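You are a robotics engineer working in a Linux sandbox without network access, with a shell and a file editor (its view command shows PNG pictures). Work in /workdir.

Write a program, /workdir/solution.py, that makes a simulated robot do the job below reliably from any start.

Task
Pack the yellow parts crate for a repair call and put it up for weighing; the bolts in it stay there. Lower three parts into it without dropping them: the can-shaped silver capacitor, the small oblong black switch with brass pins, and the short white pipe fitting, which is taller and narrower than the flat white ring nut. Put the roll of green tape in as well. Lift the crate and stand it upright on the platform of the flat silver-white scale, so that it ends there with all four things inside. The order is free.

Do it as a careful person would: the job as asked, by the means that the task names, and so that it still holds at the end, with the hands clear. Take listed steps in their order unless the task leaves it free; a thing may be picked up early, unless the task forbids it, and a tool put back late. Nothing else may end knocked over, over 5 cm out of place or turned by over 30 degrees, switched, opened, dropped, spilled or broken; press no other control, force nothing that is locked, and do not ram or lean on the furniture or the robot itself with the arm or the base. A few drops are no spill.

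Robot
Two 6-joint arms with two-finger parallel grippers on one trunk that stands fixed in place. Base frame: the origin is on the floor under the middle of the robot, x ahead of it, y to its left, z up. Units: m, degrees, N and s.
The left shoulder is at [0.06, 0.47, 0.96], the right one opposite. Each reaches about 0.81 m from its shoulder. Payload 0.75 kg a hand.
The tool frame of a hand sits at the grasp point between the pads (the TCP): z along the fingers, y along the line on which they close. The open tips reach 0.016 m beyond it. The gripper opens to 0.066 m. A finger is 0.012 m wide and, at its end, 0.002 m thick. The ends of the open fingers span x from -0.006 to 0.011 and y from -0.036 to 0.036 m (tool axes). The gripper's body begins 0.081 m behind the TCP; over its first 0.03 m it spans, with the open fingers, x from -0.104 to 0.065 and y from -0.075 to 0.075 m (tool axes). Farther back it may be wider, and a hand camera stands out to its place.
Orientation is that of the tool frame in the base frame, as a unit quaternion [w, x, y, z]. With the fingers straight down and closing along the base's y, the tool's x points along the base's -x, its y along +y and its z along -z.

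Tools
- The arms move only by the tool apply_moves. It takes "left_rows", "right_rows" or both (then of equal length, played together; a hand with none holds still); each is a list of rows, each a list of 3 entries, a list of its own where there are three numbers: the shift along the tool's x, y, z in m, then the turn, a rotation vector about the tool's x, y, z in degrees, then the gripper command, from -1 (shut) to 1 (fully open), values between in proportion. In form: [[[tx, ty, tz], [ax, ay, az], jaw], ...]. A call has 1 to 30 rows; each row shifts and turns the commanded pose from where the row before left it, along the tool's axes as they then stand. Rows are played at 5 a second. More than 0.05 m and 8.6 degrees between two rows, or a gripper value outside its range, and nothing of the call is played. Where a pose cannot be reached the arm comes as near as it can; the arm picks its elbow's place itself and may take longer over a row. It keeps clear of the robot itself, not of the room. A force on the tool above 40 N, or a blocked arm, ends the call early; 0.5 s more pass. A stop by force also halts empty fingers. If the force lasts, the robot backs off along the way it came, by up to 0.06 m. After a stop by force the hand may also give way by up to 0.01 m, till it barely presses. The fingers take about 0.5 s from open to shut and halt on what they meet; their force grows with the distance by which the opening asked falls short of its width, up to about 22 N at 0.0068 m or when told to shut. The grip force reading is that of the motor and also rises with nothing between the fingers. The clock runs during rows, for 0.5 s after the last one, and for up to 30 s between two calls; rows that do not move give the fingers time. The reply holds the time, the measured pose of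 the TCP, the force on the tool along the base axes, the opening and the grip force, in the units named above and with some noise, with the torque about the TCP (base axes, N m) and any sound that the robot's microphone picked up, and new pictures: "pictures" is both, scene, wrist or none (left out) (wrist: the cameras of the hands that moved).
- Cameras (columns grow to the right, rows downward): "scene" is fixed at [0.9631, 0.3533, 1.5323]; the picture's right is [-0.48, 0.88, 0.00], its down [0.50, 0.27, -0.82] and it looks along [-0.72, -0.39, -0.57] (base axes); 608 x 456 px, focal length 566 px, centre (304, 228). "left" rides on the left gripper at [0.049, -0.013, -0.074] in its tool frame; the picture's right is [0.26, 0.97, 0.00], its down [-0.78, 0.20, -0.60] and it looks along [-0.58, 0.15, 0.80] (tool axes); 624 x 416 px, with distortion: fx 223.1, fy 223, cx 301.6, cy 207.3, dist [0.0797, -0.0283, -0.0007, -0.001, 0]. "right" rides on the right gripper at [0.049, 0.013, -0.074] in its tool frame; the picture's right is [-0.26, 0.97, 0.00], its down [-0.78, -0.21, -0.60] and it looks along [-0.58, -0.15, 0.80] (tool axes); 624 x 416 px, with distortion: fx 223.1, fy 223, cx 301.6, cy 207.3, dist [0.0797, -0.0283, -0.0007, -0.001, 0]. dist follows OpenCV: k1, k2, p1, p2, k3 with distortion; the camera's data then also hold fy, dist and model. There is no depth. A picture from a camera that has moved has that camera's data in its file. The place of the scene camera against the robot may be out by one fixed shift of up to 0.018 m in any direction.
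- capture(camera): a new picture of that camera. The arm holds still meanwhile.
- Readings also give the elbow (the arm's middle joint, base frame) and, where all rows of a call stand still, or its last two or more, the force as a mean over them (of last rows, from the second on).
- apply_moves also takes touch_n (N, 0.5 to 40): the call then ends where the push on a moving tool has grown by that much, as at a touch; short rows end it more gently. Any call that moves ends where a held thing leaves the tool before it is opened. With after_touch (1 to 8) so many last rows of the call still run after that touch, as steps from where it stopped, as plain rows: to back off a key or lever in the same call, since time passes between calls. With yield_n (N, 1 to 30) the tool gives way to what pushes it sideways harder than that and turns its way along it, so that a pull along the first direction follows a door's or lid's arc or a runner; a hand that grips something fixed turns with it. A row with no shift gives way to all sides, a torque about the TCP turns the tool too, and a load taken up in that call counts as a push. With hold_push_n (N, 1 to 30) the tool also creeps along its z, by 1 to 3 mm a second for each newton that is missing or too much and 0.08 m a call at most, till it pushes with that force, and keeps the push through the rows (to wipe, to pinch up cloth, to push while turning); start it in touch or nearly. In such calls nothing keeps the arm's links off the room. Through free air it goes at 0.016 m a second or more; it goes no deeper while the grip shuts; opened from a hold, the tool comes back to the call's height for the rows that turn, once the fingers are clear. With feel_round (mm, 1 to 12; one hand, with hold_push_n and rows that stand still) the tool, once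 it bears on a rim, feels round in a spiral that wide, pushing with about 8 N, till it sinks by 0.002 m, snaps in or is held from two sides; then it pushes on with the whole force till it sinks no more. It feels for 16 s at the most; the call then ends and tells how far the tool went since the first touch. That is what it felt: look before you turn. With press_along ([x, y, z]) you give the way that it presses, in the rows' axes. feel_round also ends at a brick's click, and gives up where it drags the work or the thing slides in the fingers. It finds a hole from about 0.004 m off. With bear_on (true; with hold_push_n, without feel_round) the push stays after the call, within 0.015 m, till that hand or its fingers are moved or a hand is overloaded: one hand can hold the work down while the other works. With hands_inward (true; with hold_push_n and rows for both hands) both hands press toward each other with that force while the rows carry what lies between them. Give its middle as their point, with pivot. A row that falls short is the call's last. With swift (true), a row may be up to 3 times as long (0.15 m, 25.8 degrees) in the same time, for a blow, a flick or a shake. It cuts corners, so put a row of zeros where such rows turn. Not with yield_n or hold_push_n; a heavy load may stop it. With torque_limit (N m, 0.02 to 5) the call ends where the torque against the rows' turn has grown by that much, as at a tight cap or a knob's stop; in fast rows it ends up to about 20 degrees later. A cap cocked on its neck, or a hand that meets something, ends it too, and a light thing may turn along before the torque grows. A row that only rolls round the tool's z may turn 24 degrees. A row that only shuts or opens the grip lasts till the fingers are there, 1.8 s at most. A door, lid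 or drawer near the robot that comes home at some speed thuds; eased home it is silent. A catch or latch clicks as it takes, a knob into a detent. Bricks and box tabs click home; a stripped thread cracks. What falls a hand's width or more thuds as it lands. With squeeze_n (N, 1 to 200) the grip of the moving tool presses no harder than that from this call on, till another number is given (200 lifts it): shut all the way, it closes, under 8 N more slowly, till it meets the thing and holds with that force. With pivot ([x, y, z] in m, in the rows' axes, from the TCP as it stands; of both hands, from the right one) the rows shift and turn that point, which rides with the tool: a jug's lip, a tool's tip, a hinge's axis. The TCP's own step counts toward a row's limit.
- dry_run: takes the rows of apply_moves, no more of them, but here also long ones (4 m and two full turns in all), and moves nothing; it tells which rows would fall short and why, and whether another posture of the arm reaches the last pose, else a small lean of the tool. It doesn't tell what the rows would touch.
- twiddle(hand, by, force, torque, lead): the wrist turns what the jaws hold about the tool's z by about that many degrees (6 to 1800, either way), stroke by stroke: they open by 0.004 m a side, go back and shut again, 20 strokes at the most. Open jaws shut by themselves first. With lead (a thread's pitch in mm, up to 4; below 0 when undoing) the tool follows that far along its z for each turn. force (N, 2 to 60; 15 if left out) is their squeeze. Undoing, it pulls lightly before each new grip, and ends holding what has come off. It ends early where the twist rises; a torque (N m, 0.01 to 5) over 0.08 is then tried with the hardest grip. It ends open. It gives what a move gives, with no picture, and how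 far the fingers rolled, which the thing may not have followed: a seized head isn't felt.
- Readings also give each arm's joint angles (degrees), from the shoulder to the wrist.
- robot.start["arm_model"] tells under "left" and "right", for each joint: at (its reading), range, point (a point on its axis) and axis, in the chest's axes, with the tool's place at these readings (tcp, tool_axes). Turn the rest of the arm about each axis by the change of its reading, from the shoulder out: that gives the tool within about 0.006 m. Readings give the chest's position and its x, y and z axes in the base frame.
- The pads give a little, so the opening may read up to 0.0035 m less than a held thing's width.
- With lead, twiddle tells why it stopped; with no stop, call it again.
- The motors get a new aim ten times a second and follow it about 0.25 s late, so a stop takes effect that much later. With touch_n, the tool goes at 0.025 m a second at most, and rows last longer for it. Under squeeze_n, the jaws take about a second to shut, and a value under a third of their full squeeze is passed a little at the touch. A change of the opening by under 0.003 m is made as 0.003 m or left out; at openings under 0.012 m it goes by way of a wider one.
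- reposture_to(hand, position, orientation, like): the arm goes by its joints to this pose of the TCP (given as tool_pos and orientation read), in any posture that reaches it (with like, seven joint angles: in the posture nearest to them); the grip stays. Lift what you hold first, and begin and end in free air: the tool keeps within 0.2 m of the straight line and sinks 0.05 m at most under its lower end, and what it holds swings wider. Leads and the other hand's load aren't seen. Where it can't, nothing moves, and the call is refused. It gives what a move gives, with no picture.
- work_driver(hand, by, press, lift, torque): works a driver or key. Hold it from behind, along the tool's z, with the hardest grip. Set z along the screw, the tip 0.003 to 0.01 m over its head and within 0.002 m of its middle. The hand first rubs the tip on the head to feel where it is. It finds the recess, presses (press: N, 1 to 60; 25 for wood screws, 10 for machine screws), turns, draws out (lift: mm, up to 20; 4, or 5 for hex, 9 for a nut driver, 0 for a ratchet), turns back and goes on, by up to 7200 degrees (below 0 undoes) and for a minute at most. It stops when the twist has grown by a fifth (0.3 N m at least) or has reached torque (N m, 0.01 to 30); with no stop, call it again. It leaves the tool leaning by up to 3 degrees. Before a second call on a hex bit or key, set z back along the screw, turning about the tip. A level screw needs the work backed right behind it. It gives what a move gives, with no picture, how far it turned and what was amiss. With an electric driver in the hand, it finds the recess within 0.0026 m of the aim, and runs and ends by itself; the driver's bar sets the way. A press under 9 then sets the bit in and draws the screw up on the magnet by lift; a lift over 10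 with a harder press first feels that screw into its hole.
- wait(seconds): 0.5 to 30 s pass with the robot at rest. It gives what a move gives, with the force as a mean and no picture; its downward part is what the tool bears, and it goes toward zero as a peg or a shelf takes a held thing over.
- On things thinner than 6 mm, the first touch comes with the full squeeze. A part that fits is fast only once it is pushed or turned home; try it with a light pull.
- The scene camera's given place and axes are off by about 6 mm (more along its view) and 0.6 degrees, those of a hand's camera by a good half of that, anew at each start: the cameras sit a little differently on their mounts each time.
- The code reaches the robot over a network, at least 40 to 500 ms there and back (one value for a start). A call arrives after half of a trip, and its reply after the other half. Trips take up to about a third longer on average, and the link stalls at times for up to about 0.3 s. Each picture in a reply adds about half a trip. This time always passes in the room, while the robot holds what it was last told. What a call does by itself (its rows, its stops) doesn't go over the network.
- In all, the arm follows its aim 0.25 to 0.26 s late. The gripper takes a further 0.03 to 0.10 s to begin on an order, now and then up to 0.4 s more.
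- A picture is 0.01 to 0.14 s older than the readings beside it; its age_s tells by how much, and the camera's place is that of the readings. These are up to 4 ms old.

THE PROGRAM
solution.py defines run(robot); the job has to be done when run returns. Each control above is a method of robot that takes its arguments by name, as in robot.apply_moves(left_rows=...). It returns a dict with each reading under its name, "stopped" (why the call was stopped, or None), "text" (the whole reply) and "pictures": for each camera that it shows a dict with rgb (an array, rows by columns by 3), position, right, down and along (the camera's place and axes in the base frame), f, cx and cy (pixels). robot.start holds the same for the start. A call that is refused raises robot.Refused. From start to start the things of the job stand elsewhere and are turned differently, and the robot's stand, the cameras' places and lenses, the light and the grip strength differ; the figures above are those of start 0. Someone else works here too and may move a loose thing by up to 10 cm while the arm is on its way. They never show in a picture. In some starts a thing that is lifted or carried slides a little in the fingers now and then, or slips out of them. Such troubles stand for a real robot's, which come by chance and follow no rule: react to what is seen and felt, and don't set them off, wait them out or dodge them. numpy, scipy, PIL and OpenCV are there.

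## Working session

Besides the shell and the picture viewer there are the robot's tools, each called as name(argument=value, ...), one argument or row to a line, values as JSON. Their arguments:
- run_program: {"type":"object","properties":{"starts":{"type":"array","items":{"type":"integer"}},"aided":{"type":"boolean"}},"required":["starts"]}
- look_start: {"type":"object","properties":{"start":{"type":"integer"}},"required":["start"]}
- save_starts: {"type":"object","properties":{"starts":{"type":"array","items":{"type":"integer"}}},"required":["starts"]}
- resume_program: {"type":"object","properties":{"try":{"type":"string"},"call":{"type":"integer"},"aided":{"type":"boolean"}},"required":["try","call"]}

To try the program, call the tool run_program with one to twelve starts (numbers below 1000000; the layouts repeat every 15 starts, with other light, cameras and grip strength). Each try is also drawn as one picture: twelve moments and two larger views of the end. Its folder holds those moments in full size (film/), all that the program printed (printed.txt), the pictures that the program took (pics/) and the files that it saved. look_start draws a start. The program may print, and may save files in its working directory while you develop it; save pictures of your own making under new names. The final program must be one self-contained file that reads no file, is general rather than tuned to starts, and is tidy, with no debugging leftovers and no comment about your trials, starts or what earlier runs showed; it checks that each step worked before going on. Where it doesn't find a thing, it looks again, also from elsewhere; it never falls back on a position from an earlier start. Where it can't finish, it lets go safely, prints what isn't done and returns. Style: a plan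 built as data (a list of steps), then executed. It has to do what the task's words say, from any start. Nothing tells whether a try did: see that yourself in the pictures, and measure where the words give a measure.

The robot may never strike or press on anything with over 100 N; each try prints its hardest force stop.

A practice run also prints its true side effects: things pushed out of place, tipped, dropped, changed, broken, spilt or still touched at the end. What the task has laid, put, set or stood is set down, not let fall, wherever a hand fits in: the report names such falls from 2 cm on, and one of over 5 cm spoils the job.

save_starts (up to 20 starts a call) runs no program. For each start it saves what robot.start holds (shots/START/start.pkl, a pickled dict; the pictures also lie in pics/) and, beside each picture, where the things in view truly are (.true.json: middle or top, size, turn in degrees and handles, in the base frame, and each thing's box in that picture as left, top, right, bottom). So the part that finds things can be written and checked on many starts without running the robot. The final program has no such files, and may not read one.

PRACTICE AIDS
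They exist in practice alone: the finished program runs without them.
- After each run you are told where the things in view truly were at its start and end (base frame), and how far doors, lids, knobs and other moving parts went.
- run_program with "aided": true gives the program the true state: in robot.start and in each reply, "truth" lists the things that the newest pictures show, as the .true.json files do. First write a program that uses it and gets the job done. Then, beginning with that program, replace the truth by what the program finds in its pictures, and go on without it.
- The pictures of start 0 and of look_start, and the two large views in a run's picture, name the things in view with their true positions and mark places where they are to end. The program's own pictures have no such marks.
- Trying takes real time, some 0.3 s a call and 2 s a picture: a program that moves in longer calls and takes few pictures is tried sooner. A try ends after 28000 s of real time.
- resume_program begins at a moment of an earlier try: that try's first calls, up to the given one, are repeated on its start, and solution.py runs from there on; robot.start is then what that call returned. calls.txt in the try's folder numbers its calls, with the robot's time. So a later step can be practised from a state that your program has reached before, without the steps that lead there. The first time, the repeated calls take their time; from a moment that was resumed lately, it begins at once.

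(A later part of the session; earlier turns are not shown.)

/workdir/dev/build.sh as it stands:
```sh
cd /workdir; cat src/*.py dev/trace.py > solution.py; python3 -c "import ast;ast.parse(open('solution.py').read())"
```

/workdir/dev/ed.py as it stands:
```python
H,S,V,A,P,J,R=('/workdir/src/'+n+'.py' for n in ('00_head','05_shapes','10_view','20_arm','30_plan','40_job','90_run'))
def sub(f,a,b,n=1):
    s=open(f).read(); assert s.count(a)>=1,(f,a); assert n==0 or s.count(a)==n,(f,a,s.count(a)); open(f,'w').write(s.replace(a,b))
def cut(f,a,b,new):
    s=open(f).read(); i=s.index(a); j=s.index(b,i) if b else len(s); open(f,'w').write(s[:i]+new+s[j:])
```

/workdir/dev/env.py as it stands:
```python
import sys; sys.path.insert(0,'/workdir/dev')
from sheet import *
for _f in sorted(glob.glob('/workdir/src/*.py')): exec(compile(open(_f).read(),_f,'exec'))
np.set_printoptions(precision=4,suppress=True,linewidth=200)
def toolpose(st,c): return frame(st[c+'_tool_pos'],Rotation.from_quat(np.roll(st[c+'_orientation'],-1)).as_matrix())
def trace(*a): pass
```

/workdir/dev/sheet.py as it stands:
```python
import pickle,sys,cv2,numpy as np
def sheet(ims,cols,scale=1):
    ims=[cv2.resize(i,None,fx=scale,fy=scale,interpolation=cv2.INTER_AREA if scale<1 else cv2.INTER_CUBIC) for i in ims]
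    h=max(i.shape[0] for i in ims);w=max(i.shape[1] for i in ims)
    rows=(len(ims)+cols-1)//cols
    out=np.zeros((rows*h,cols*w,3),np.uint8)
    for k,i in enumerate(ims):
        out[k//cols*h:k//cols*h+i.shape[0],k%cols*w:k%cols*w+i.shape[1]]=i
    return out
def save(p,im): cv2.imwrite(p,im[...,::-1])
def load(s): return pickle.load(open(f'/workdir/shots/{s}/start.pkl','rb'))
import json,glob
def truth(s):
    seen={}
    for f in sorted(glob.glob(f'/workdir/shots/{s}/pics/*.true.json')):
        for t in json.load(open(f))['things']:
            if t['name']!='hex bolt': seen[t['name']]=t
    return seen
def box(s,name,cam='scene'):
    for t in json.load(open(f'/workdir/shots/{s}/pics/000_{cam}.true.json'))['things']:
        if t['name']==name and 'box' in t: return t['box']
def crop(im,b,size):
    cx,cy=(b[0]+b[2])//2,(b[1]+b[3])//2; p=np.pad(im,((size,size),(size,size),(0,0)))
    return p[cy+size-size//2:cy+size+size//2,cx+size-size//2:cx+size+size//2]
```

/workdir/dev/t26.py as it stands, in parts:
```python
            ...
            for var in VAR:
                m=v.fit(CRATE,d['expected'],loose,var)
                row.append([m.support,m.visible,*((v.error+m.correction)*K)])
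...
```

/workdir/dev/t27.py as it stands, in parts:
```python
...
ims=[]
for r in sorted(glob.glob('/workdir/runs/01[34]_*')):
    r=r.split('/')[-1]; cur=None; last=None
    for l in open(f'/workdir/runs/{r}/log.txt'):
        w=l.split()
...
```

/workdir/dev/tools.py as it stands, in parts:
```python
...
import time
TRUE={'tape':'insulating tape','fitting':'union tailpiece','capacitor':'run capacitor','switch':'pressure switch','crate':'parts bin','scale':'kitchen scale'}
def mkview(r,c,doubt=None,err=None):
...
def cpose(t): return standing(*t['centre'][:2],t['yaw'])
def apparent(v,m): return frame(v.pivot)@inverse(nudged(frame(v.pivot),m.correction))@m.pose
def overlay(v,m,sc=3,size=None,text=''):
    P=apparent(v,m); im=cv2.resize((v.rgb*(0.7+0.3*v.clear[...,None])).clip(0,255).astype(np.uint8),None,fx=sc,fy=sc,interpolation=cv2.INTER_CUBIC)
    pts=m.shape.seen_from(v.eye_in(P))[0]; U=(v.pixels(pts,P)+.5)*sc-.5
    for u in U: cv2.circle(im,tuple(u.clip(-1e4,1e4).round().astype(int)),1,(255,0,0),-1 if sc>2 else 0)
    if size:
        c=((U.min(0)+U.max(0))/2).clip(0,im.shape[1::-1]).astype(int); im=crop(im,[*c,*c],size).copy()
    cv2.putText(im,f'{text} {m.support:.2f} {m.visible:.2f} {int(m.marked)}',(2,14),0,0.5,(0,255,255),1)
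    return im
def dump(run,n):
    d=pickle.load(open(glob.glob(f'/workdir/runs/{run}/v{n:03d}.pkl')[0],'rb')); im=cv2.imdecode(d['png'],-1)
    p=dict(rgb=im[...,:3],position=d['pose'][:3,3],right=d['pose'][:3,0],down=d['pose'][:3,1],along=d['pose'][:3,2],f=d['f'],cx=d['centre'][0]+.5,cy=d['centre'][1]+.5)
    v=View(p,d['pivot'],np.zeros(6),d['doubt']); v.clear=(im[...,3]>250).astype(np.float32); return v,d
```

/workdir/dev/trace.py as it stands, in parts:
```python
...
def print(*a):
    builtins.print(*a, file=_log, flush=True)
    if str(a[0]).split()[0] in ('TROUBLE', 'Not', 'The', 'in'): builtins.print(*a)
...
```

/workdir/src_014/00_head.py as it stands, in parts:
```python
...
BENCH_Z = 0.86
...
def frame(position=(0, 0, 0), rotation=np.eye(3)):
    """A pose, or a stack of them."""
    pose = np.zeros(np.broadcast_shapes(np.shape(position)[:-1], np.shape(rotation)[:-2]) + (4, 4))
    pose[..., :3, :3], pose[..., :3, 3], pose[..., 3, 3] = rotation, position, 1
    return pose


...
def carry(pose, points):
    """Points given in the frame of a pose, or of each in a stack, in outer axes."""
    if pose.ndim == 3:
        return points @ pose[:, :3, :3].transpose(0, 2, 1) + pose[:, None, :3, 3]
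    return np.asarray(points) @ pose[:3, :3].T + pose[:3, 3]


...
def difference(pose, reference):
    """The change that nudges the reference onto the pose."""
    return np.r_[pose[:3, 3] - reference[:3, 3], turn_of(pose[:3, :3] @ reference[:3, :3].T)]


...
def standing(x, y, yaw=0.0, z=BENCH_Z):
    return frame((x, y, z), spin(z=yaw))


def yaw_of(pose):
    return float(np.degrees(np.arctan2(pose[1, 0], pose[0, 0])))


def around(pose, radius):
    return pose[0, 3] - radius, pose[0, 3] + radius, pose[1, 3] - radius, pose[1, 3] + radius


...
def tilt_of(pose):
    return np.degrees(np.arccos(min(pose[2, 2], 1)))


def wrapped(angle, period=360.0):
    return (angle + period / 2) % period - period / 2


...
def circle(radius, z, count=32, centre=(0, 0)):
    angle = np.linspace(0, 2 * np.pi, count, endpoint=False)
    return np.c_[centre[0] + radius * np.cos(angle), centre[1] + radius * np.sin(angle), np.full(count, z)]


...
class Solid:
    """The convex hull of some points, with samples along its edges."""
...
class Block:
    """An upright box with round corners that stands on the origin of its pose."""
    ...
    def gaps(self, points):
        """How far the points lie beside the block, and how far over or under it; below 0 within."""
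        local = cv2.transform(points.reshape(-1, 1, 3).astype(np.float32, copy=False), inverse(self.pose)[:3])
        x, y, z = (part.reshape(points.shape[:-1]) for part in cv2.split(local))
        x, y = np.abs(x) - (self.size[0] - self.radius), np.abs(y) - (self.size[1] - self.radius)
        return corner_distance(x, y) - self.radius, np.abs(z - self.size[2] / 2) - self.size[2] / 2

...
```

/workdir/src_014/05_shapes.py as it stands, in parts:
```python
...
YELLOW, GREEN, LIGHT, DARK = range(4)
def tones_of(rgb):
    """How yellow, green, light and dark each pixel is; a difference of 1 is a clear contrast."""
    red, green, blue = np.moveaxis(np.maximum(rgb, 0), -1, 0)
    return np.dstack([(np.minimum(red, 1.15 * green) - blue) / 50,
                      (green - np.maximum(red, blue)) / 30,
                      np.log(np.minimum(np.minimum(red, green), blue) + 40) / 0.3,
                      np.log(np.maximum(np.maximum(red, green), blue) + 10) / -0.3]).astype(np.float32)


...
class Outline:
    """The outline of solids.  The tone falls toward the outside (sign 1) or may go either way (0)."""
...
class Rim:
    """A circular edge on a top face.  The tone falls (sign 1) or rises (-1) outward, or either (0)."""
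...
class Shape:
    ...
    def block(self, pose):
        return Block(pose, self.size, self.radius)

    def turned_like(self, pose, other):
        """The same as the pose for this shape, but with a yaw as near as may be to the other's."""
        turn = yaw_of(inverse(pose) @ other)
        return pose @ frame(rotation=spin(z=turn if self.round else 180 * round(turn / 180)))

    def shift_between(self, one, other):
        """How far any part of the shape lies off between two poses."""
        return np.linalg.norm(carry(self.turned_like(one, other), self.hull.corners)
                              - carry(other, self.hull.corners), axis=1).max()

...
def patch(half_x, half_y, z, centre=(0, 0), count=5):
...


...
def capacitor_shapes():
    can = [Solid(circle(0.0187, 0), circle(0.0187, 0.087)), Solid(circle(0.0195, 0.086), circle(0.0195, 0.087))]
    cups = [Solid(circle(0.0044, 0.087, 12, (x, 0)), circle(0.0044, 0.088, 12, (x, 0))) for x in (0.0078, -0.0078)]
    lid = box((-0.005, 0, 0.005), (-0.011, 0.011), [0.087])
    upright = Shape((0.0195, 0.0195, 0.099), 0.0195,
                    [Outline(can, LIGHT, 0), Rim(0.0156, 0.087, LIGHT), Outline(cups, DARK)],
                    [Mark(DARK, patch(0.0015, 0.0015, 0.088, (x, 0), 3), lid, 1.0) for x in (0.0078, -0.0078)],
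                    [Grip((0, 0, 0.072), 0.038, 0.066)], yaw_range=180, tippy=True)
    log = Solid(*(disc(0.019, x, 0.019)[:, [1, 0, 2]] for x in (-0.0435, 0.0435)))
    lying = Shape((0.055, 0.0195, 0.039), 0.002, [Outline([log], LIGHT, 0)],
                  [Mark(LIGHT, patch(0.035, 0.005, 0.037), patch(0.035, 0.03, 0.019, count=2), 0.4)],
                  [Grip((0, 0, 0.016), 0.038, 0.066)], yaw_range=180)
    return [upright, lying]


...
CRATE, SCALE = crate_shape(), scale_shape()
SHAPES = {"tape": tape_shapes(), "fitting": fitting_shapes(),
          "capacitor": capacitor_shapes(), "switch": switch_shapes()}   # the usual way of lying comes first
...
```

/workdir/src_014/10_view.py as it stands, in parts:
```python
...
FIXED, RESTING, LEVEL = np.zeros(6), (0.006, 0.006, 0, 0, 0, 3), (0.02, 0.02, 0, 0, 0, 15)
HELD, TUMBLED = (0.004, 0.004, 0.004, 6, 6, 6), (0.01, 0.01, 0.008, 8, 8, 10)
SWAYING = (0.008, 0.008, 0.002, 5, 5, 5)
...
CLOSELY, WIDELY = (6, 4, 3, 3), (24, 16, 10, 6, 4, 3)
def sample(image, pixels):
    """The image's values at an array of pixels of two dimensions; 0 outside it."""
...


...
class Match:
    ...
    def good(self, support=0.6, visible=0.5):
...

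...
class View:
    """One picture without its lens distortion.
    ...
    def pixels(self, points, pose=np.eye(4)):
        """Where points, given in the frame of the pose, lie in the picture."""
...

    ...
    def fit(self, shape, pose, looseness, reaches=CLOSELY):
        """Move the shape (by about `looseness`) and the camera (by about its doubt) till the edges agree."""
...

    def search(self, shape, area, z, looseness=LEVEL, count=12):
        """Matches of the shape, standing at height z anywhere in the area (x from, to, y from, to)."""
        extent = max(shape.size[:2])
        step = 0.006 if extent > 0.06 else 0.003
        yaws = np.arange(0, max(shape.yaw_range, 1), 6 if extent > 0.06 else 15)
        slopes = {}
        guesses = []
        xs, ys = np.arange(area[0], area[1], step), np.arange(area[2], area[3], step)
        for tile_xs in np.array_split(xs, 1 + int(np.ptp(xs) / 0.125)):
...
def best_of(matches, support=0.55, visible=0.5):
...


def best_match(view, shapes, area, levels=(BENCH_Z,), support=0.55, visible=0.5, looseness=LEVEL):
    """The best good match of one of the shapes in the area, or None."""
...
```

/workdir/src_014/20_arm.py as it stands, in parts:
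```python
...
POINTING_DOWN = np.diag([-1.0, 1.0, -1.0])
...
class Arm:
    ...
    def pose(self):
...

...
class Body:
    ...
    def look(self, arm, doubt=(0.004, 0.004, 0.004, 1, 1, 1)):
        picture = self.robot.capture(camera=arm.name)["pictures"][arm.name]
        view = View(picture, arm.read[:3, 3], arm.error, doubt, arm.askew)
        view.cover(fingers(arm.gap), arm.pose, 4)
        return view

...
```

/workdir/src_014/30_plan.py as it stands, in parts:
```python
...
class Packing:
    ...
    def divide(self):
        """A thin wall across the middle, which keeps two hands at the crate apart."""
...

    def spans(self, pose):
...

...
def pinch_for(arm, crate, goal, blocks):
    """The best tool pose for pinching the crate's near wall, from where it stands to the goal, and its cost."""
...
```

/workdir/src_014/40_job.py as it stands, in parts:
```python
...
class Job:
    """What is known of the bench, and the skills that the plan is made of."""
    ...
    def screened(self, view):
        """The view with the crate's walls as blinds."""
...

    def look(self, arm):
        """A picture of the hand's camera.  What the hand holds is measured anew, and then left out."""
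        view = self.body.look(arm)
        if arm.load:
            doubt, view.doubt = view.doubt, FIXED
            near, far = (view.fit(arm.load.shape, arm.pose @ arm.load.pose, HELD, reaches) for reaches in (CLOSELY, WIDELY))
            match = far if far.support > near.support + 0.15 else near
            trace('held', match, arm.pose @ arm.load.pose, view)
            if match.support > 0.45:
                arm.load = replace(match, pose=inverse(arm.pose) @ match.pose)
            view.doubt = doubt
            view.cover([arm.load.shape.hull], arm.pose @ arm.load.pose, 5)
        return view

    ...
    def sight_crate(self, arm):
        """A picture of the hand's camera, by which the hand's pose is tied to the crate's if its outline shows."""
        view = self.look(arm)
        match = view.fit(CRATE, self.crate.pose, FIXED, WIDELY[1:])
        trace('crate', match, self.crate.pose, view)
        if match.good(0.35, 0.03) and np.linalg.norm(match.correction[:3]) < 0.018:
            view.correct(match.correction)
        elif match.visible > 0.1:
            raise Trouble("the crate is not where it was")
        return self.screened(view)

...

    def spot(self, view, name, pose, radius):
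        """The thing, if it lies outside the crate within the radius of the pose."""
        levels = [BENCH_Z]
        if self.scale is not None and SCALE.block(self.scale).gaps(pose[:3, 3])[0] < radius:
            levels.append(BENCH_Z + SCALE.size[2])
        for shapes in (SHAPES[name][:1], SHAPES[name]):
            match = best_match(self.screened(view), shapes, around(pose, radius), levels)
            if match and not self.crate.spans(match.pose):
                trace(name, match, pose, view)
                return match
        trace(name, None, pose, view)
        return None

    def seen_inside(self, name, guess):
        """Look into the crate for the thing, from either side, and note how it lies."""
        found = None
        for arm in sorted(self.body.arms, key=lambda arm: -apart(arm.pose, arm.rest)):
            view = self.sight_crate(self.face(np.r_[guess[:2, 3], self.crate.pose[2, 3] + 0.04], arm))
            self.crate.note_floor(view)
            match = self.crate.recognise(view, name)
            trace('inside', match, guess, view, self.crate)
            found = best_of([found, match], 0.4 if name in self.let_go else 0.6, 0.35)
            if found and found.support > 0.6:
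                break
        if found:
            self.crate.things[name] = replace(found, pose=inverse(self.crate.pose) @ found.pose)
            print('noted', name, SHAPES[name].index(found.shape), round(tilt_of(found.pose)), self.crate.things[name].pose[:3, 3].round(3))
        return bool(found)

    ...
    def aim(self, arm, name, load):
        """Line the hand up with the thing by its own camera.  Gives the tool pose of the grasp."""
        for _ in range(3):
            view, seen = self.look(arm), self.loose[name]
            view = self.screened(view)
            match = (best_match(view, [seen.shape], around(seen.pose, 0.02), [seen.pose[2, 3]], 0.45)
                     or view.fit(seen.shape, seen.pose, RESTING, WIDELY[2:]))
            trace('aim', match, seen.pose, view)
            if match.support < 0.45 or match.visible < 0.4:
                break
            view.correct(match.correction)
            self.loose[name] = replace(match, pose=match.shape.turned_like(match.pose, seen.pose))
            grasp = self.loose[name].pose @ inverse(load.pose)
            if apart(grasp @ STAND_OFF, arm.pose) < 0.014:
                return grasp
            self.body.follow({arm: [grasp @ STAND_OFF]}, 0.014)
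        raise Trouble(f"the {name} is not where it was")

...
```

View /workdir/dev/a.png

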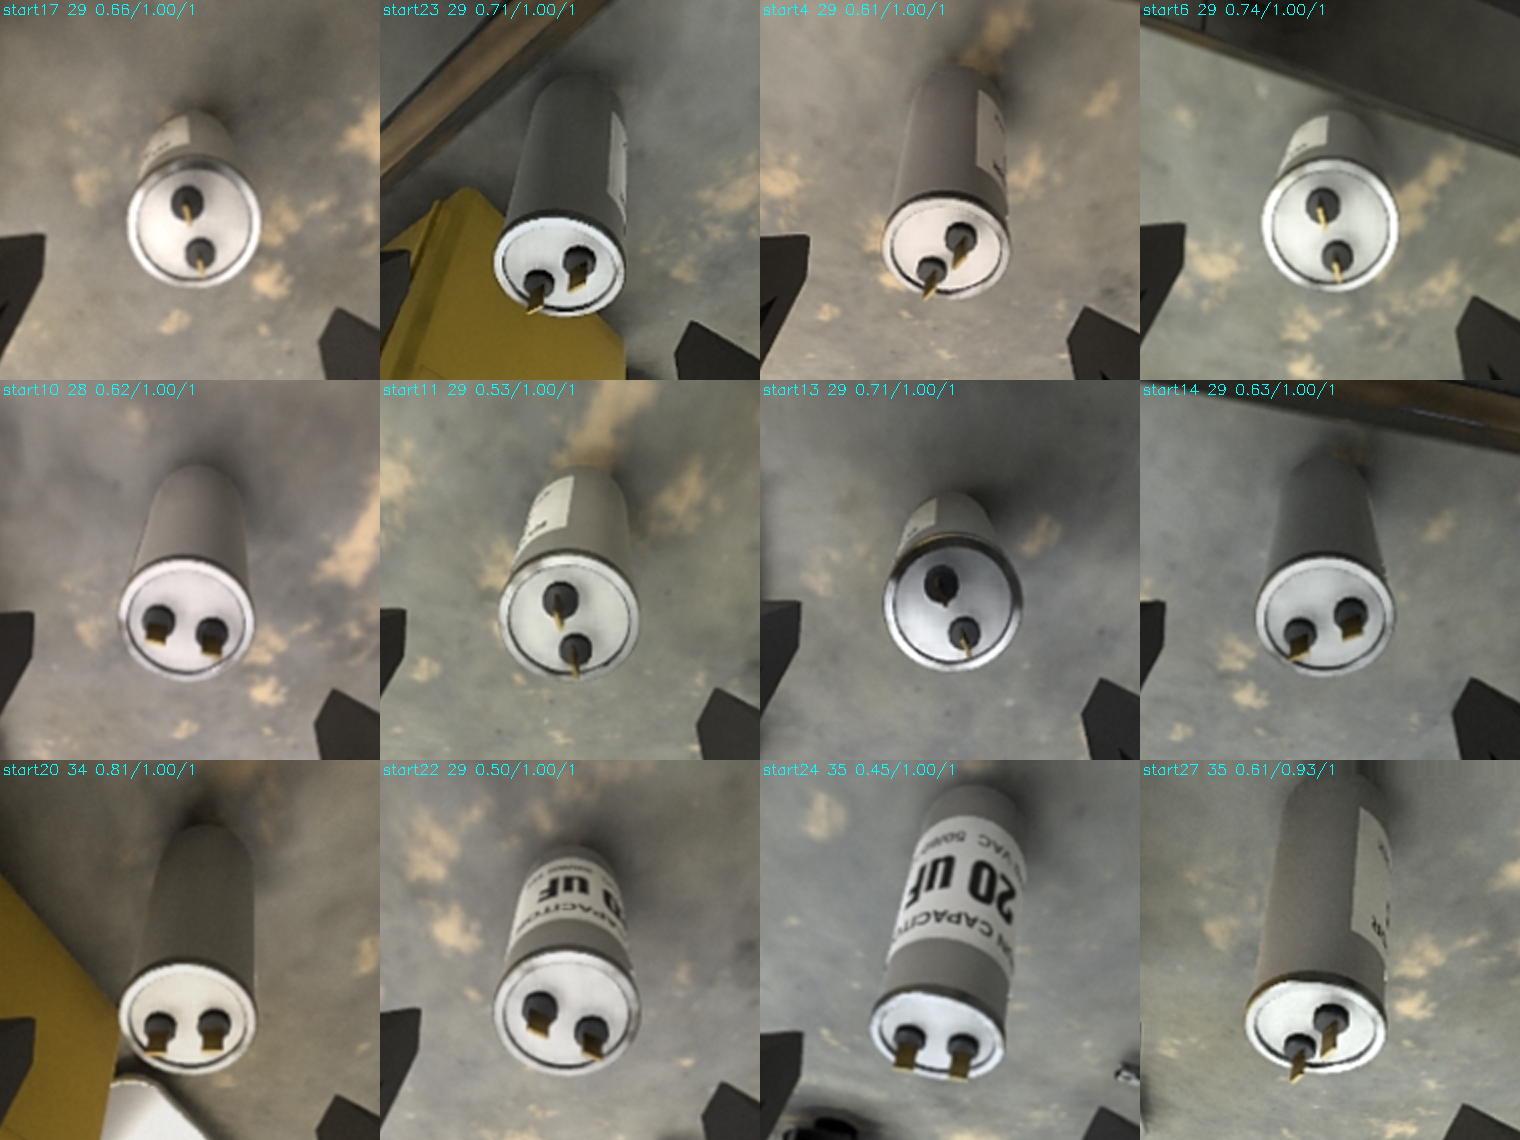

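```bash
cd /workdir/dev && export OPENBLAS_NUM_THREADS=1 && cat > t28.py <<'EOF'
from tools import *
K=np.array([1e3,1e3,1e3,1,1,1])
cap=SHAPES['capacitor'][0]
can=[Solid(circle(0.0187, 0), circle(0.0187, 0.087))]
lidblind=Solid(circle(0.0198, 0.084), circle(0.0198, 0.0875))
cups=cap.edges[2]
VAR={'old':cap.edges,
 'rim':[Outline(can,LIGHT,0,(lidblind,)),Rim(0.0195,.087,LIGHT),Rim(0.0156,.087,LIGHT),cups],
 'rim2':[Outline(can,LIGHT,0,(lidblind,)),Rim(0.0192,.087,LIGHT),Rim(0.0156,.087,LIGHT),cups],
 'rim3':[Outline(can,LIGHT,0,(lidblind,)),Rim(0.0195,.087,LIGHT),Rim(0.0153,.086,LIGHT),cups],
 'top':[Rim(0.0195,.087,LIGHT),Rim(0.0156,.087,LIGHT),cups],
}
res={}
for r in sorted(glob.glob('/workdir/runs/01[34]_*')):
    r=r.split('/')[-1]; cur=None
    for l in open(f'/workdir/runs/{r}/log.txt'):
        w=l.split()
        if w[0]=='STEP': cur=l
        if cur and len(w)>2 and w[0].isdigit() and w[2]!='none' and (w[1]=='capacitor' or 'capacitor' in cur and w[1] in('aim','held')):
            v,d=dump(r,int(w[0])); 
            tag=w[1] if v.f<300 else 'scene'
            row=[]
            for k,e in VAR.items():
                sh=replace(cap,edges=e)
                if tag=='held': m=v.fit(sh,d['expected'],HELD); x=difference(m.pose,d['expected'])
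                else: m=v.fit(sh,d['found'],LEVEL); m=v.fit(sh,m.pose,LEVEL); x=m.correction
                row.append([m.support,*(x*K)])
            res[(r,w[0],tag)]=np.array(row)
np.set_printoptions(precision=2,suppress=True,linewidth=200)
print(list(VAR))
for t in ('scene','capacitor','aim','held'):
    A=np.array([v for k,v in res.items() if k[2]==t]); print(t,len(A),'sup',A[:,:,0].mean(0),'min',A[:,:,0].min(0),'cz',A[:,:,3].mean(0),'sd',A[:,:,3].std(0))
for k,v in res.items():
    if k[2] in('aim','held'): print(k,v[:,0],v[:,3].round())
EOF
python3 t28.py
```

```text
['old', 'rim', 'rim2', 'rim3', 'top']
scene 12 sup [0.63 0.65 0.66 0.64 0.64] min [0.51 0.51 0.52 0.48 0.52] cz [0. 0. 0. 0. 0.] sd [0. 0. 0. 0. 0.]
capacitor 16 sup [0.74 0.72 0.73 0.71 0.78] min [0.53 0.57 0.4  0.46 0.42] cz [-3.86 -3.91 -4.89 -4.2  -2.91] sd [2.82 2.89 2.81 2.91 3.9 ]
aim 14 sup [0.55 0.61 0.61 0.61 0.67] min [0.2  0.27 0.27 0.27 0.08] cz [2.11 1.21 0.61 0.98 1.92] sd [1.85 2.2  1.93 2.3  2.43]
held 12 sup [0.64 0.6  0.6  0.6  0.5 ] min [0.43 0.37 0.38 0.35 0.21] cz [0.55 1.02 0.95 1.55 0.63] sd [1.56 1.7  1.42 1.34 1.41]
('013_start17', '29', 'aim') [0.67 0.66 0.67 0.63 0.88] [2. 2. 1. 2. 2.]
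('013_start17', '31', 'held') [0.83 0.7  0.75 0.69 0.56] [ 0. -0. -0.  2.  3.]
('013_start23', '29', 'aim') [0.71 0.69 0.72 0.71 0.77] [-2. -1. -2. -1. -1.]
('013_start23', '31', 'held') [0.68 0.68 0.68 0.72 0.49] [-2. -1. -1. -0. -1.]
('013_start4', '29', 'aim') [0.6  0.65 0.67 0.6  0.8 ] [5. 3. 3. 3. 3.]
('013_start4', '31', 'held') [0.59 0.59 0.57 0.6  0.49] [2. 2. 2. 3. 2.]
('013_start6', '29', 'aim') [0.74 0.73 0.76 0.73 0.92] [1. 2. 0. 1. 2.]
('013_start6', '31', 'held') [0.62 0.63 0.67 0.61 0.73] [-0. -0. -0.  1. -1.]
('014_start10', '28', 'aim') [0.63 0.72 0.71 0.68 0.77] [3. 2. 1. 1. 2.]
('014_start10', '30', 'held') [0.81 0.65 0.69 0.72 0.64] [1. 1. 1. 1. 1.]
('014_start11', '29', 'aim') [0.55 0.72 0.73 0.66 0.83] [2. 2. 1. 1. 3.]
('014_start11', '31', 'held') [0.6  0.67 0.67 0.69 0.6 ] [1. 2. 2. 2. 1.]
('014_start13', '29', 'aim') [0.7  0.68 0.71 0.66 0.73] [ 1. -1. -2. -2. -1.]
('014_start13', '31', 'held') [0.85 0.75 0.76 0.75 0.61] [2. 2. 2. 3. 2.]
('014_start14', '29', 'aim') [0.63 0.76 0.76 0.71 0.79] [4. 3. 2. 2. 3.]
('014_start14', '31', 'held') [0.62 0.73 0.6  0.54 0.53] [4. 6. 5. 4. 2.]
('014_start20', '34', 'aim') [0.8  0.78 0.79 0.78 0.8 ] [2. 2. 2. 2. 3.]
('014_start20', '36', 'held') [0.48 0.43 0.42 0.58 0.21] [-1.  0.  1.  1. -2.]
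('014_start22', '29', 'aim') [0.48 0.7  0.61 0.58 0.78] [ 1. -4. -4. -3. -4.]
('014_start22', '31', 'held') [0.43 0.37 0.38 0.35 0.23] [2. 2. 2. 1. 1.]
('014_start24', '29', 'aim') [0.2  0.27 0.27 0.27 0.11] [1. 0. 0. 1. 3.]
('014_start24', '32', 'aim') [0.25 0.27 0.27 0.27 0.08] [0. 0. 0. 1. 3.]
('014_start24', '35', 'aim') [0.46 0.54 0.54 0.57 0.6 ] [4. 2. 2. 2. 3.]
('014_start24', '37', 'held') [0.57 0.49 0.5  0.51 0.48] [-1. -0. -0.  1. -0.]
('014_start27', '35', 'aim') [0.34 0.36 0.35 0.65 0.57] [5. 5. 4. 7. 7.]
('014_start27', '37', 'held') [0.54 0.52 0.53 0.45 0.39] [-1.  1.  1. -1.  0.]
```

```bash
cd /workdir/dev && export OPENBLAS_NUM_THREADS=1 && cat > t29.py <<'EOF'
from tools import *
K=np.array([1e3,1e3,1e3,1,1,1])
cap=SHAPES['capacitor'][0]
can=[Solid(circle(0.0187, 0), circle(0.0187, 0.087))]
lidblind=Solid(circle(0.0198, 0.084), circle(0.0198, 0.0875))
sh=replace(cap,edges=[Outline(can,LIGHT,0,(lidblind,)),Rim(0.0195,.087,LIGHT),Rim(0.0156,.087,LIGHT),cap.edges[2]])
ims=[];ov=[]
for r,n in (('014_start24',35),('014_start24',29),('014_start24',37),('014_start22',29),('014_start22',31),('014_start27',35),('013_start4',29)):
    v,d=dump(r,n)
    if d['tag']=='held': m=v.fit(sh,d['expected'],HELD)
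    else: m=best_match(v,[sh],around(d['expected'],.02),[BENCH_Z],.1)
    print(r,n,m.support,(m.correction*K).round(1),yaw_of(m.pose))
    P=apparent(v,m)
    a,z=np.meshgrid(np.radians(np.arange(-180,180,1.)),np.arange(.1,-.01,-.00025))
    pts=np.dstack([.0187*np.cos(a),.0187*np.sin(a),z])
    im=sample(v.rgb,v.pixels(pts,P)).clip(0,255).astype(np.uint8)
    for zz in range(0,100,10): im[int((100-zz)*4),::6]=(255,0,0)
    im[::6,::45]=(0,255,0)
    ims.append(im); ov.append(cv2.resize(overlay(v,m,2,440),(360,360)))
save('a.png',np.vstack([np.hstack(ims[:5]),np.hstack(ov[:5])]))
EOF
python3 t29.py
```

```text
014_start24 35 0.5166666666666667 [-0.2  0.   2.5 -0.1  0.  -0. ] 94.28125219424244
014_start24 29 0.5359116022099447 [-0.2 -0.1  1.9  0.8 -0.4  0. ] 97.88112471485555
014_start24 37 0.4935064935064935 [0. 0. 0. 0. 0. 0.] 45.3465085780044
014_start22 29 0.6149425287356322 [ 0.2  0.  -2.6  0.4  2.1  0. ] 71.67976305210397
014_start22 31 0.3706293706293706 [0. 0. 0. 0. 0. 0.] -8.726138590236184
014_start27 35 0.6352941176470588 [-0.2 -0.1  7.5  1.9 -0.1  0.1] -17.92820649103834
013_start4 29 0.6256983240223464 [-0.1  0.1  3.1 -0.7 -0.3  0.1] -20.8089775641214
```

View /workdir/dev/a.png

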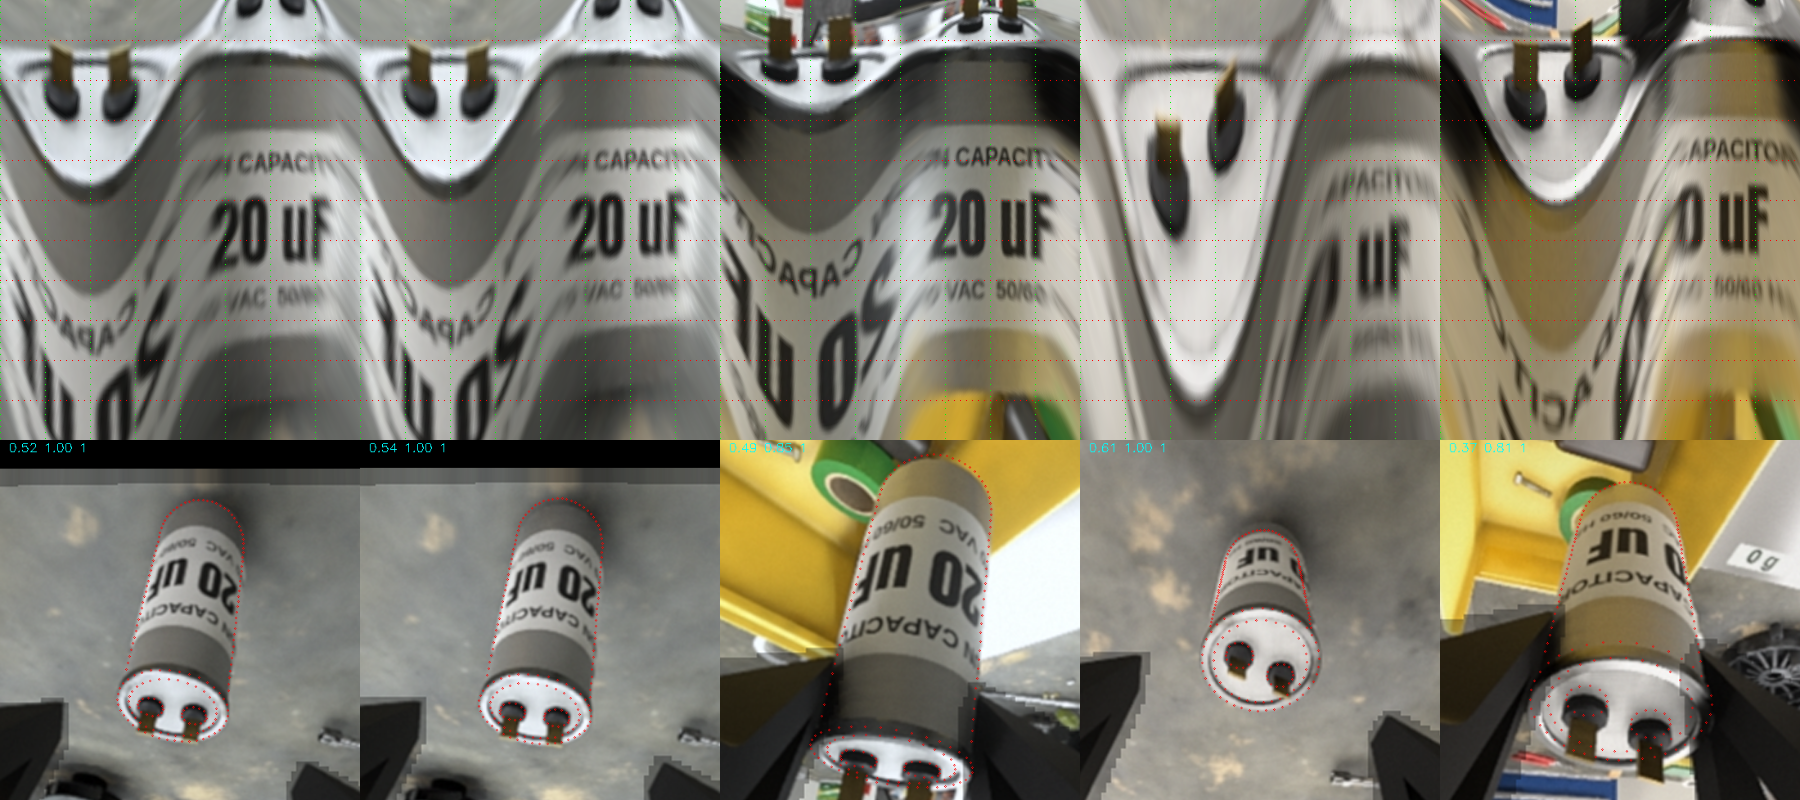

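```bash
cd /workdir && python3 -c "
import json
d=json.load(open('shots/0/pics/000_scene.true.json'))
for t in (d if isinstance(d,list) else d.get('things',d)): 
    s=json.dumps(t)
    if 'scale' in s or 'bin' in s or 'tare' in s: print(s)
"; ls runs/014_start22 | grep -v -E '^[tv][0-9]'; cat runs/014_start22/printed.txt; ls start0 start0/pics
```

```text
{"name": "parts bin", "centre": [0.37, 0.0, 0.922], "size": [0.15, 0.235, 0.125], "yaw": 0.0, "tilt": 0, "foot_top_z": [0.86, 0.985], "handles": [[0.37, -0.115, 0.925]], "box": [198, 225, 374, 377]}
{"name": "kitchen scale pan", "top": [0.55, 0.018, 0.878], "size": [0.146, 0.14], "yaw": 0.0}
{"name": "kitchen scale", "centre": [0.55, 0.0, 0.869], "size": [0.17, 0.22, 0.018], "yaw": 0.0, "tilt": 0, "foot_top_z": [0.86, 0.878], "box": [132, 334, 315, 456]}
calls.txt
film
film.png
log.txt
pics
printed.txt
solution.py
in place? [186.3  60.2  18.    0.    0.    0.6]
TROUBLE stand the crate on the scale: the crate is not where it was
in place? [186.3  60.2  18.    0.    0.    0.6]
TROUBLE stand the crate on the scale: the crate is not where it was
in place? [186.3  60.2  18.    0.    0.    0.6]
in place? [2.9 0.9 0.  0.  0.  0.1]
The packed crate stands on the scale.
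start0:
pics

start0/pics:
000_left.json
000_left.png
000_right.json
000_right.png
000_scene.json
000_scene.png
```

View /workdir/start0/pics/000_scene.png

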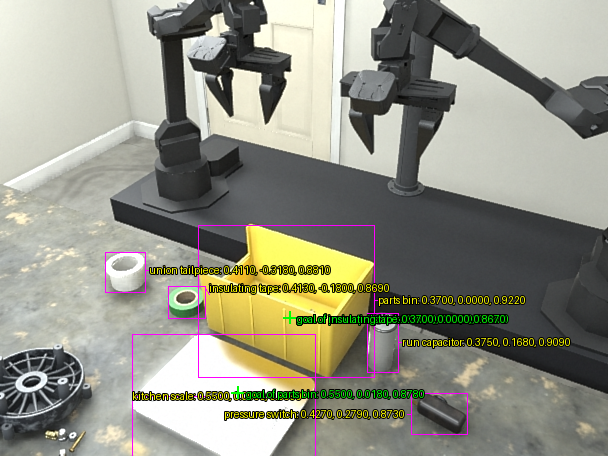

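```bash
cd /workdir/dev && export OPENBLAS_NUM_THREADS=1 && cat > t30.py <<'EOF'
from tools import *
class Rb:
    def __init__(s,st): s.start=st
    def capture(s,camera): return s.start
J=Job(Rb(load(0)))
OPT={'A':(0,.048,0),'B':(-.011,.021,-15),'D':(-.018,.023,-10),'E':(-.007,.02,-18),'F':(-.015,.024,-13)}
for k,(x,y,a) in OPT.items():
    print(k,'off',round(1000*np.hypot(x,y-.018)),'clear',(1000*(Block(standing(x,y,a,0),(.0723,.1148,.1),.006).gaps(np.array([[.055,-.086,0]]))[0]-.009)).round(1))
for s in range(15):
    tr=truth(s); J.crate.pose=cpose(tr['parts bin']); J.scale=cpose(tr['kitchen scale'])
    out=f"{s:2d} {J.scale[:2,3]} {J.crate.pose[:2,3]} {wrapped(yaw_of(J.crate.pose),180):4.0f}"
    for k,(x,y,a) in OPT.items():
        goal=CRATE.turned_like(J.scale@standing(x,y,a,.018),J.crate.pose)
        out+=f' |{k}'
        for arm in J.body.arms:
            g,c=pinch_for(arm,J.crate,goal,[J.crate.divide()]); out+=f' {c:4.1f}/{tilt_of(g@frame(rotation=POINTING_DOWN)):2.0f}'
    print(out)
EOF
python3 t30.py
```

```text
A off 30 clear [10.2]
B off 11 clear [10.1]
D off 19 clear [9.5]
E off 7 clear [10.4]
F off 16 clear [11.7]
 0 [0.55 0.  ] [0.37 0.  ]    0 |A  0.1/35  0.0/35 |B  0.1/35  0.0/35 |D  0.1/35  0.0/35 |E  0.1/35  0.0/35 |F  0.1/35  0.0/35
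 1 [ 0.55 -0.05] [ 0.352 -0.032]   -4 |A  0.1/35  0.0/35 |B  1.9/40  0.0/35 |D  0.1/35  0.0/35 |E  7.5/45  0.0/35 |F  0.1/35  0.0/35
 2 [ 0.55 -0.05] [ 0.354 -0.056]  -13 |A  0.1/35  0.0/35 |B  1.9/40  0.0/35 |D  0.1/35  0.0/35 |E  7.5/45  0.0/35 |F  0.1/35  0.0/35
 3 [ 0.55 -0.05] [ 0.37 -0.05]    0 |A  0.1/35  0.0/35 |B  1.9/40  0.0/35 |D  0.1/35  0.0/35 |E  7.5/45  0.0/35 |F  0.1/35  0.0/35
 4 [ 0.5  -0.05] [ 0.32 -0.05]    0 |A  0.1/35  0.0/35 |B  0.1/35  0.0/35 |D  0.1/35  0.0/35 |E  0.1/35  0.0/35 |F  0.1/35  0.0/35
 5 [ 0.55 -0.1 ] [ 0.37 -0.1 ]    0 |A  0.2/35  0.0/35 |B 94.3/50  0.0/35 |D  5.9/45  0.0/35 |E 149.9/53  0.0/35 |F 15.7/48  0.0/35
 6 [ 0.5  -0.05] [ 0.311 -0.046]    8 |A  0.0/35  0.1/35 |B  0.0/35  0.1/35 |D  0.0/35  0.1/35 |E  0.0/35  0.1/35 |F  0.0/35  0.1/35
 7 [ 0.55 -0.05] [ 0.365 -0.061]    0 |A  0.1/35  0.0/35 |B  1.9/40  0.0/35 |D  0.1/35  0.0/35 |E  7.5/45  0.0/35 |F  0.1/35  0.0/35
 8 [ 0.55 -0.05] [ 0.37 -0.05]    0 |A  0.1/35  0.0/35 |B  1.9/40  0.0/35 |D  0.1/35  0.0/35 |E  7.5/45  0.0/35 |F  0.1/35  0.0/35
 9 [0.55 0.  ] [ 0.355 -0.02 ]   12 |A  0.0/35  0.1/35 |B  0.0/35  0.1/35 |D  0.0/35  0.1/35 |E  0.0/35  0.1/35 |F  0.0/35  0.1/35
10 [ 0.55 -0.05] [ 0.373 -0.055]    2 |A  0.0/35  0.1/35 |B  0.5/40  0.1/35 |D  0.0/35  0.1/35 |E  1.3/48  0.1/35 |F  0.0/35  0.1/35
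11 [0.55 0.  ] [ 0.354 -0.03 ]    0 |A  0.0/35  0.1/35 |B  0.0/35  0.1/35 |D  0.0/35  0.1/35 |E  0.0/35  0.1/35 |F  0.0/35  0.1/35
12 [ 0.55 -0.05] [ 0.37 -0.05]    0 |A  0.1/35  0.0/35 |B  1.9/40  0.0/35 |D  0.1/35  0.0/35 |E  7.5/45  0.0/35 |F  0.1/35  0.0/35
13 [0.55 0.  ] [ 0.364 -0.001]    0 |A  0.1/35  0.0/35 |B  0.1/35  0.0/35 |D  0.1/35  0.0/35 |E  0.1/35  0.0/35 |F  0.1/35  0.0/35
14 [0.55 0.  ] [ 0.351 -0.021]  -14 |A  0.0/35  0.1/35 |B  0.0/35  0.1/35 |D  0.0/35  0.1/35 |E  0.0/35  0.1/35 |F  0.0/35  0.1/35
```

```bash
cd /workdir/dev && export OPENBLAS_NUM_THREADS=1 && cat > e1.py <<'EOF'
from ed import *
cut(S,'    return np.dstack([(np.minimum(red, 1.15','                      (green - np.maximum','''    glare = np.clip((np.minimum(red, green) - 225) / 25, 0, 1)   # it bleaches what is yellow
    yellow = np.minimum((np.minimum(red, 1.15 * green) - blue) / 50 * (1 + 3 * glare), 2)
    yellow += glare * (cv2.morphologyEx(yellow, cv2.MORPH_CLOSE, np.ones((15, 15), np.uint8)) - yellow)
    return np.dstack([yellow,
''')
sub(S,'''    can = [Solid(circle(0.0187, 0), circle(0.0187, 0.087)), Solid(circle(0.0195, 0.086), circle(0.0195, 0.087))]
''','''    can, seam = Solid(circle(0.0187, 0), circle(0.0187, 0.087)), Solid(circle(0.0198, 0.084), circle(0.0198, 0.0875))
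''')
sub(S,'''[Outline(can, LIGHT, 0), Rim(0.0156, 0.087, LIGHT), Outline(cups, DARK)],''','''[Outline([can], LIGHT, 0, hidden_by=(seam,)), Outline(cups, DARK),
                     Rim(0.0195, 0.087, LIGHT), Rim(0.0156, 0.087, LIGHT)],''')
sub(A,'''        view = View(picture, arm.read[:3, 3], arm.error, doubt, arm.askew)''','''        arm.error[:3] *= 0.8   # what earlier postures showed holds only in part
        view = View(picture, arm.read[:3, 3], arm.error, doubt, arm.askew)''')
sub(J,'''        match = view.fit(CRATE, self.crate.pose, FIXED, WIDELY[1:])
        trace('crate', match, self.crate.pose, view)
        if match.good(0.35, 0.03) and np.linalg.norm(match.correction[:3]) < 0.018:''','''        match = view.refit(CRATE, self.crate.pose, FIXED, WIDELY[1:], (40, *WIDELY))
        trace('crate', match, self.crate.pose, view)
        if match.good(0.35, 0.03) and np.linalg.norm((arm.error + match.correction)[:3]) < 0.022:''')
sub(J,'''            near, far = (view.fit(arm.load.shape, arm.pose @ arm.load.pose, HELD, reaches) for reaches in (CLOSELY, WIDELY))
            match = far if far.support > near.support + 0.15 else near
''','''            match = view.refit(arm.load.shape, arm.pose @ arm.load.pose, HELD)
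''')
sub(V,'''    def search(self, shape, area''','''    def refit(self, shape, pose, looseness, near=CLOSELY, far=WIDELY):
        """The fit that keeps near the pose, unless one that looks farther is clearly better."""
        near, far = (self.fit(shape, pose, looseness, reaches) for reaches in (near, far))
        return far if far.support > near.support + 0.1 else near

    def search(self, shape, area''')
cut(J,'    def spot(self','    def seen_inside','''    def level_under(self, points):
        """The height of the scale if one of the points lies over it, or else that of the bench."""
        return BENCH_Z + SCALE.size[2] * (SCALE.block(self.scale).gaps(points)[0].min() < 0)

    def spot(self, view, name, pose, radius):
        """The thing, if it lies outside the crate within the radius of the pose."""
        view, area = self.screened(view), around(pose, radius)
        levels = sorted({BENCH_Z, self.level_under(carry(pose, patch(radius, radius, 0)))})
        for shapes in (SHAPES[name][:1], SHAPES[name]):
            match = best_of(match for shape in shapes for z in levels for match in view.search(shape, area, z)
                            if z == self.level_under(match.pose[:3, 3]) and not self.crate.spans(match.pose))
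            if match:
                trace(name, match, pose, view)
                return match
        trace(name, None, pose, view)
        return None

''')
sub(J,'''            if match.support < 0.45 or match.visible < 0.4:
                break''','''            if not (match.good(0.35, 0.4) or match.support > 0.45 and match.visible > 0.4):
                break''')
EOF
python3 e1.py && sh build.sh && cat env.py && cat > t31.py <<'EOF'
from tools import *
K=np.array([1e3,1e3,1e3,1,1,1])
def old(rgb):
    red, green, blue = np.moveaxis(np.maximum(cv2.GaussianBlur(rgb,(0,0),.6), 0), -1, 0)
    return (np.minimum(red, 1.15 * green) - blue) / 50
rows=[]
for r in sorted(glob.glob('/workdir/runs/01[34]_*')):
    r=r.split('/')[-1]; ls=[l.split() for l in open(f'/workdir/runs/{r}/log.txt')]
    ns=[int(w[0]) for w in ls if len(w)>2 and w[0].isdigit() and w[1]=='watch']
    out=r
    for n in ns[:1]+ns[-7:]:
        v,d=dump(r,n); a=v.fit(CRATE,d['expected'],SWAYING,WIDELY[1:]); v.tones[...,YELLOW]=old(v.rgb); b=v.fit(CRATE,d['expected'],SWAYING,WIDELY[1:])
        out+=f' | {a.support:.2f} {b.support:.2f} {1000*CRATE.shift_between(a.pose,b.pose):.1f}'
    print(out)
EOF
python3 t31.py
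```

```text
import sys; sys.path.insert(0,'/workdir/dev')
from sheet import *
for _f in sorted(glob.glob('/workdir/src/*.py')): exec(compile(open(_f).read(),_f,'exec'))
np.set_printoptions(precision=4,suppress=True,linewidth=200)
def toolpose(st,c): return frame(st[c+'_tool_pos'],Rotation.from_quat(np.roll(st[c+'_orientation'],-1)).as_matrix())
def trace(*a): pass
013_start17 | 0.95 0.95 10.7 | 0.87 0.87 5.6 | 0.86 0.86 3.7 | 0.86 0.85 3.6 | 0.86 0.86 3.7 | 0.86 0.86 4.2 | 0.99 0.98 4.2 | 0.99 0.97 4.5
013_start23 | 0.72 0.72 1.9 | 0.90 0.89 2.0 | 0.87 0.86 2.4 | 0.88 0.79 5.6 | 0.89 0.80 5.3 | 0.90 0.83 5.3 | 0.91 0.87 5.7 | 0.87 0.86 6.0
013_start4 | 0.93 0.95 4.2 | 0.86 0.88 3.5 | 0.88 0.89 4.1 | 0.90 0.87 2.9 | 0.89 0.89 3.1 | 0.89 0.86 2.7 | 0.98 0.97 3.9 | 0.95 0.97 4.7
013_start6 | 0.91 0.91 3.3 | 0.89 0.89 2.4 | 0.90 0.89 3.0 | 0.86 0.87 2.3 | 0.88 0.88 2.9 | 0.88 0.88 2.8 | 0.96 0.97 3.6 | 0.97 0.97 3.7
014_start10 | 0.80 0.81 1.8 | 0.73 0.74 2.5 | 0.78 0.78 2.0 | 0.68 0.69 3.3 | 0.69 0.69 3.5 | 0.65 0.64 3.7 | 0.99 0.99 2.9 | 0.99 0.99 2.9
014_start11 | 0.88 0.89 2.6 | 0.87 0.87 2.4 | 0.83 0.82 2.2 | 0.85 0.84 2.1 | 0.85 0.85 2.1 | 0.86 0.84 2.1 | 0.95 0.94 2.8 | 0.95 0.95 2.7
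014_start13 | 0.91 0.91 1.5 | 0.91 0.91 1.1 | 0.88 0.88 1.3 | 0.85 0.85 1.4 | 0.86 0.86 1.4 | 0.88 0.88 1.2 | 0.97 0.96 2.0 | 0.97 0.97 2.0
014_start14 | 0.86 0.86 3.2 | 0.85 0.82 2.8 | 0.76 0.75 2.7 | 0.81 0.80 2.1 | 0.80 0.78 3.2 | 0.79 0.78 5.7 | 0.96 0.91 5.5 | 0.96 0.95 5.9
014_start20 | 0.99 0.98 6.5 | 0.90 0.89 3.3 | 0.87 0.81 4.1 | 0.89 0.84 1.8 | 0.90 0.85 4.0 | 0.91 0.86 4.3 | 0.99 0.84 4.2 | 0.98 0.88 4.5
014_start22 | 0.94 0.90 6.1 | 0.91 0.87 2.9 | 0.87 0.83 1.9 | 0.83 0.83 1.5 | 0.80 0.82 2.1 | 0.86 0.82 2.0 | 1.00 0.83 1.9 | 1.00 0.83 2.1
014_start24 | 0.97 0.98 3.2 | 0.85 0.85 1.8 | 0.77 0.79 2.2 | 0.77 0.80 2.2 | 0.76 0.80 1.8 | 0.75 0.78 1.8 | 0.87 0.94 2.9 | 0.92 0.96 3.0
014_start27 | 1.00 1.00 2.9 | 0.83 0.85 2.7 | 0.81 0.81 2.0 | 0.78 0.78 2.9 | 0.74 0.78 2.5 | 0.76 0.84 2.7 | 0.90 0.94 1.8 | 0.87 0.94 1.7
```

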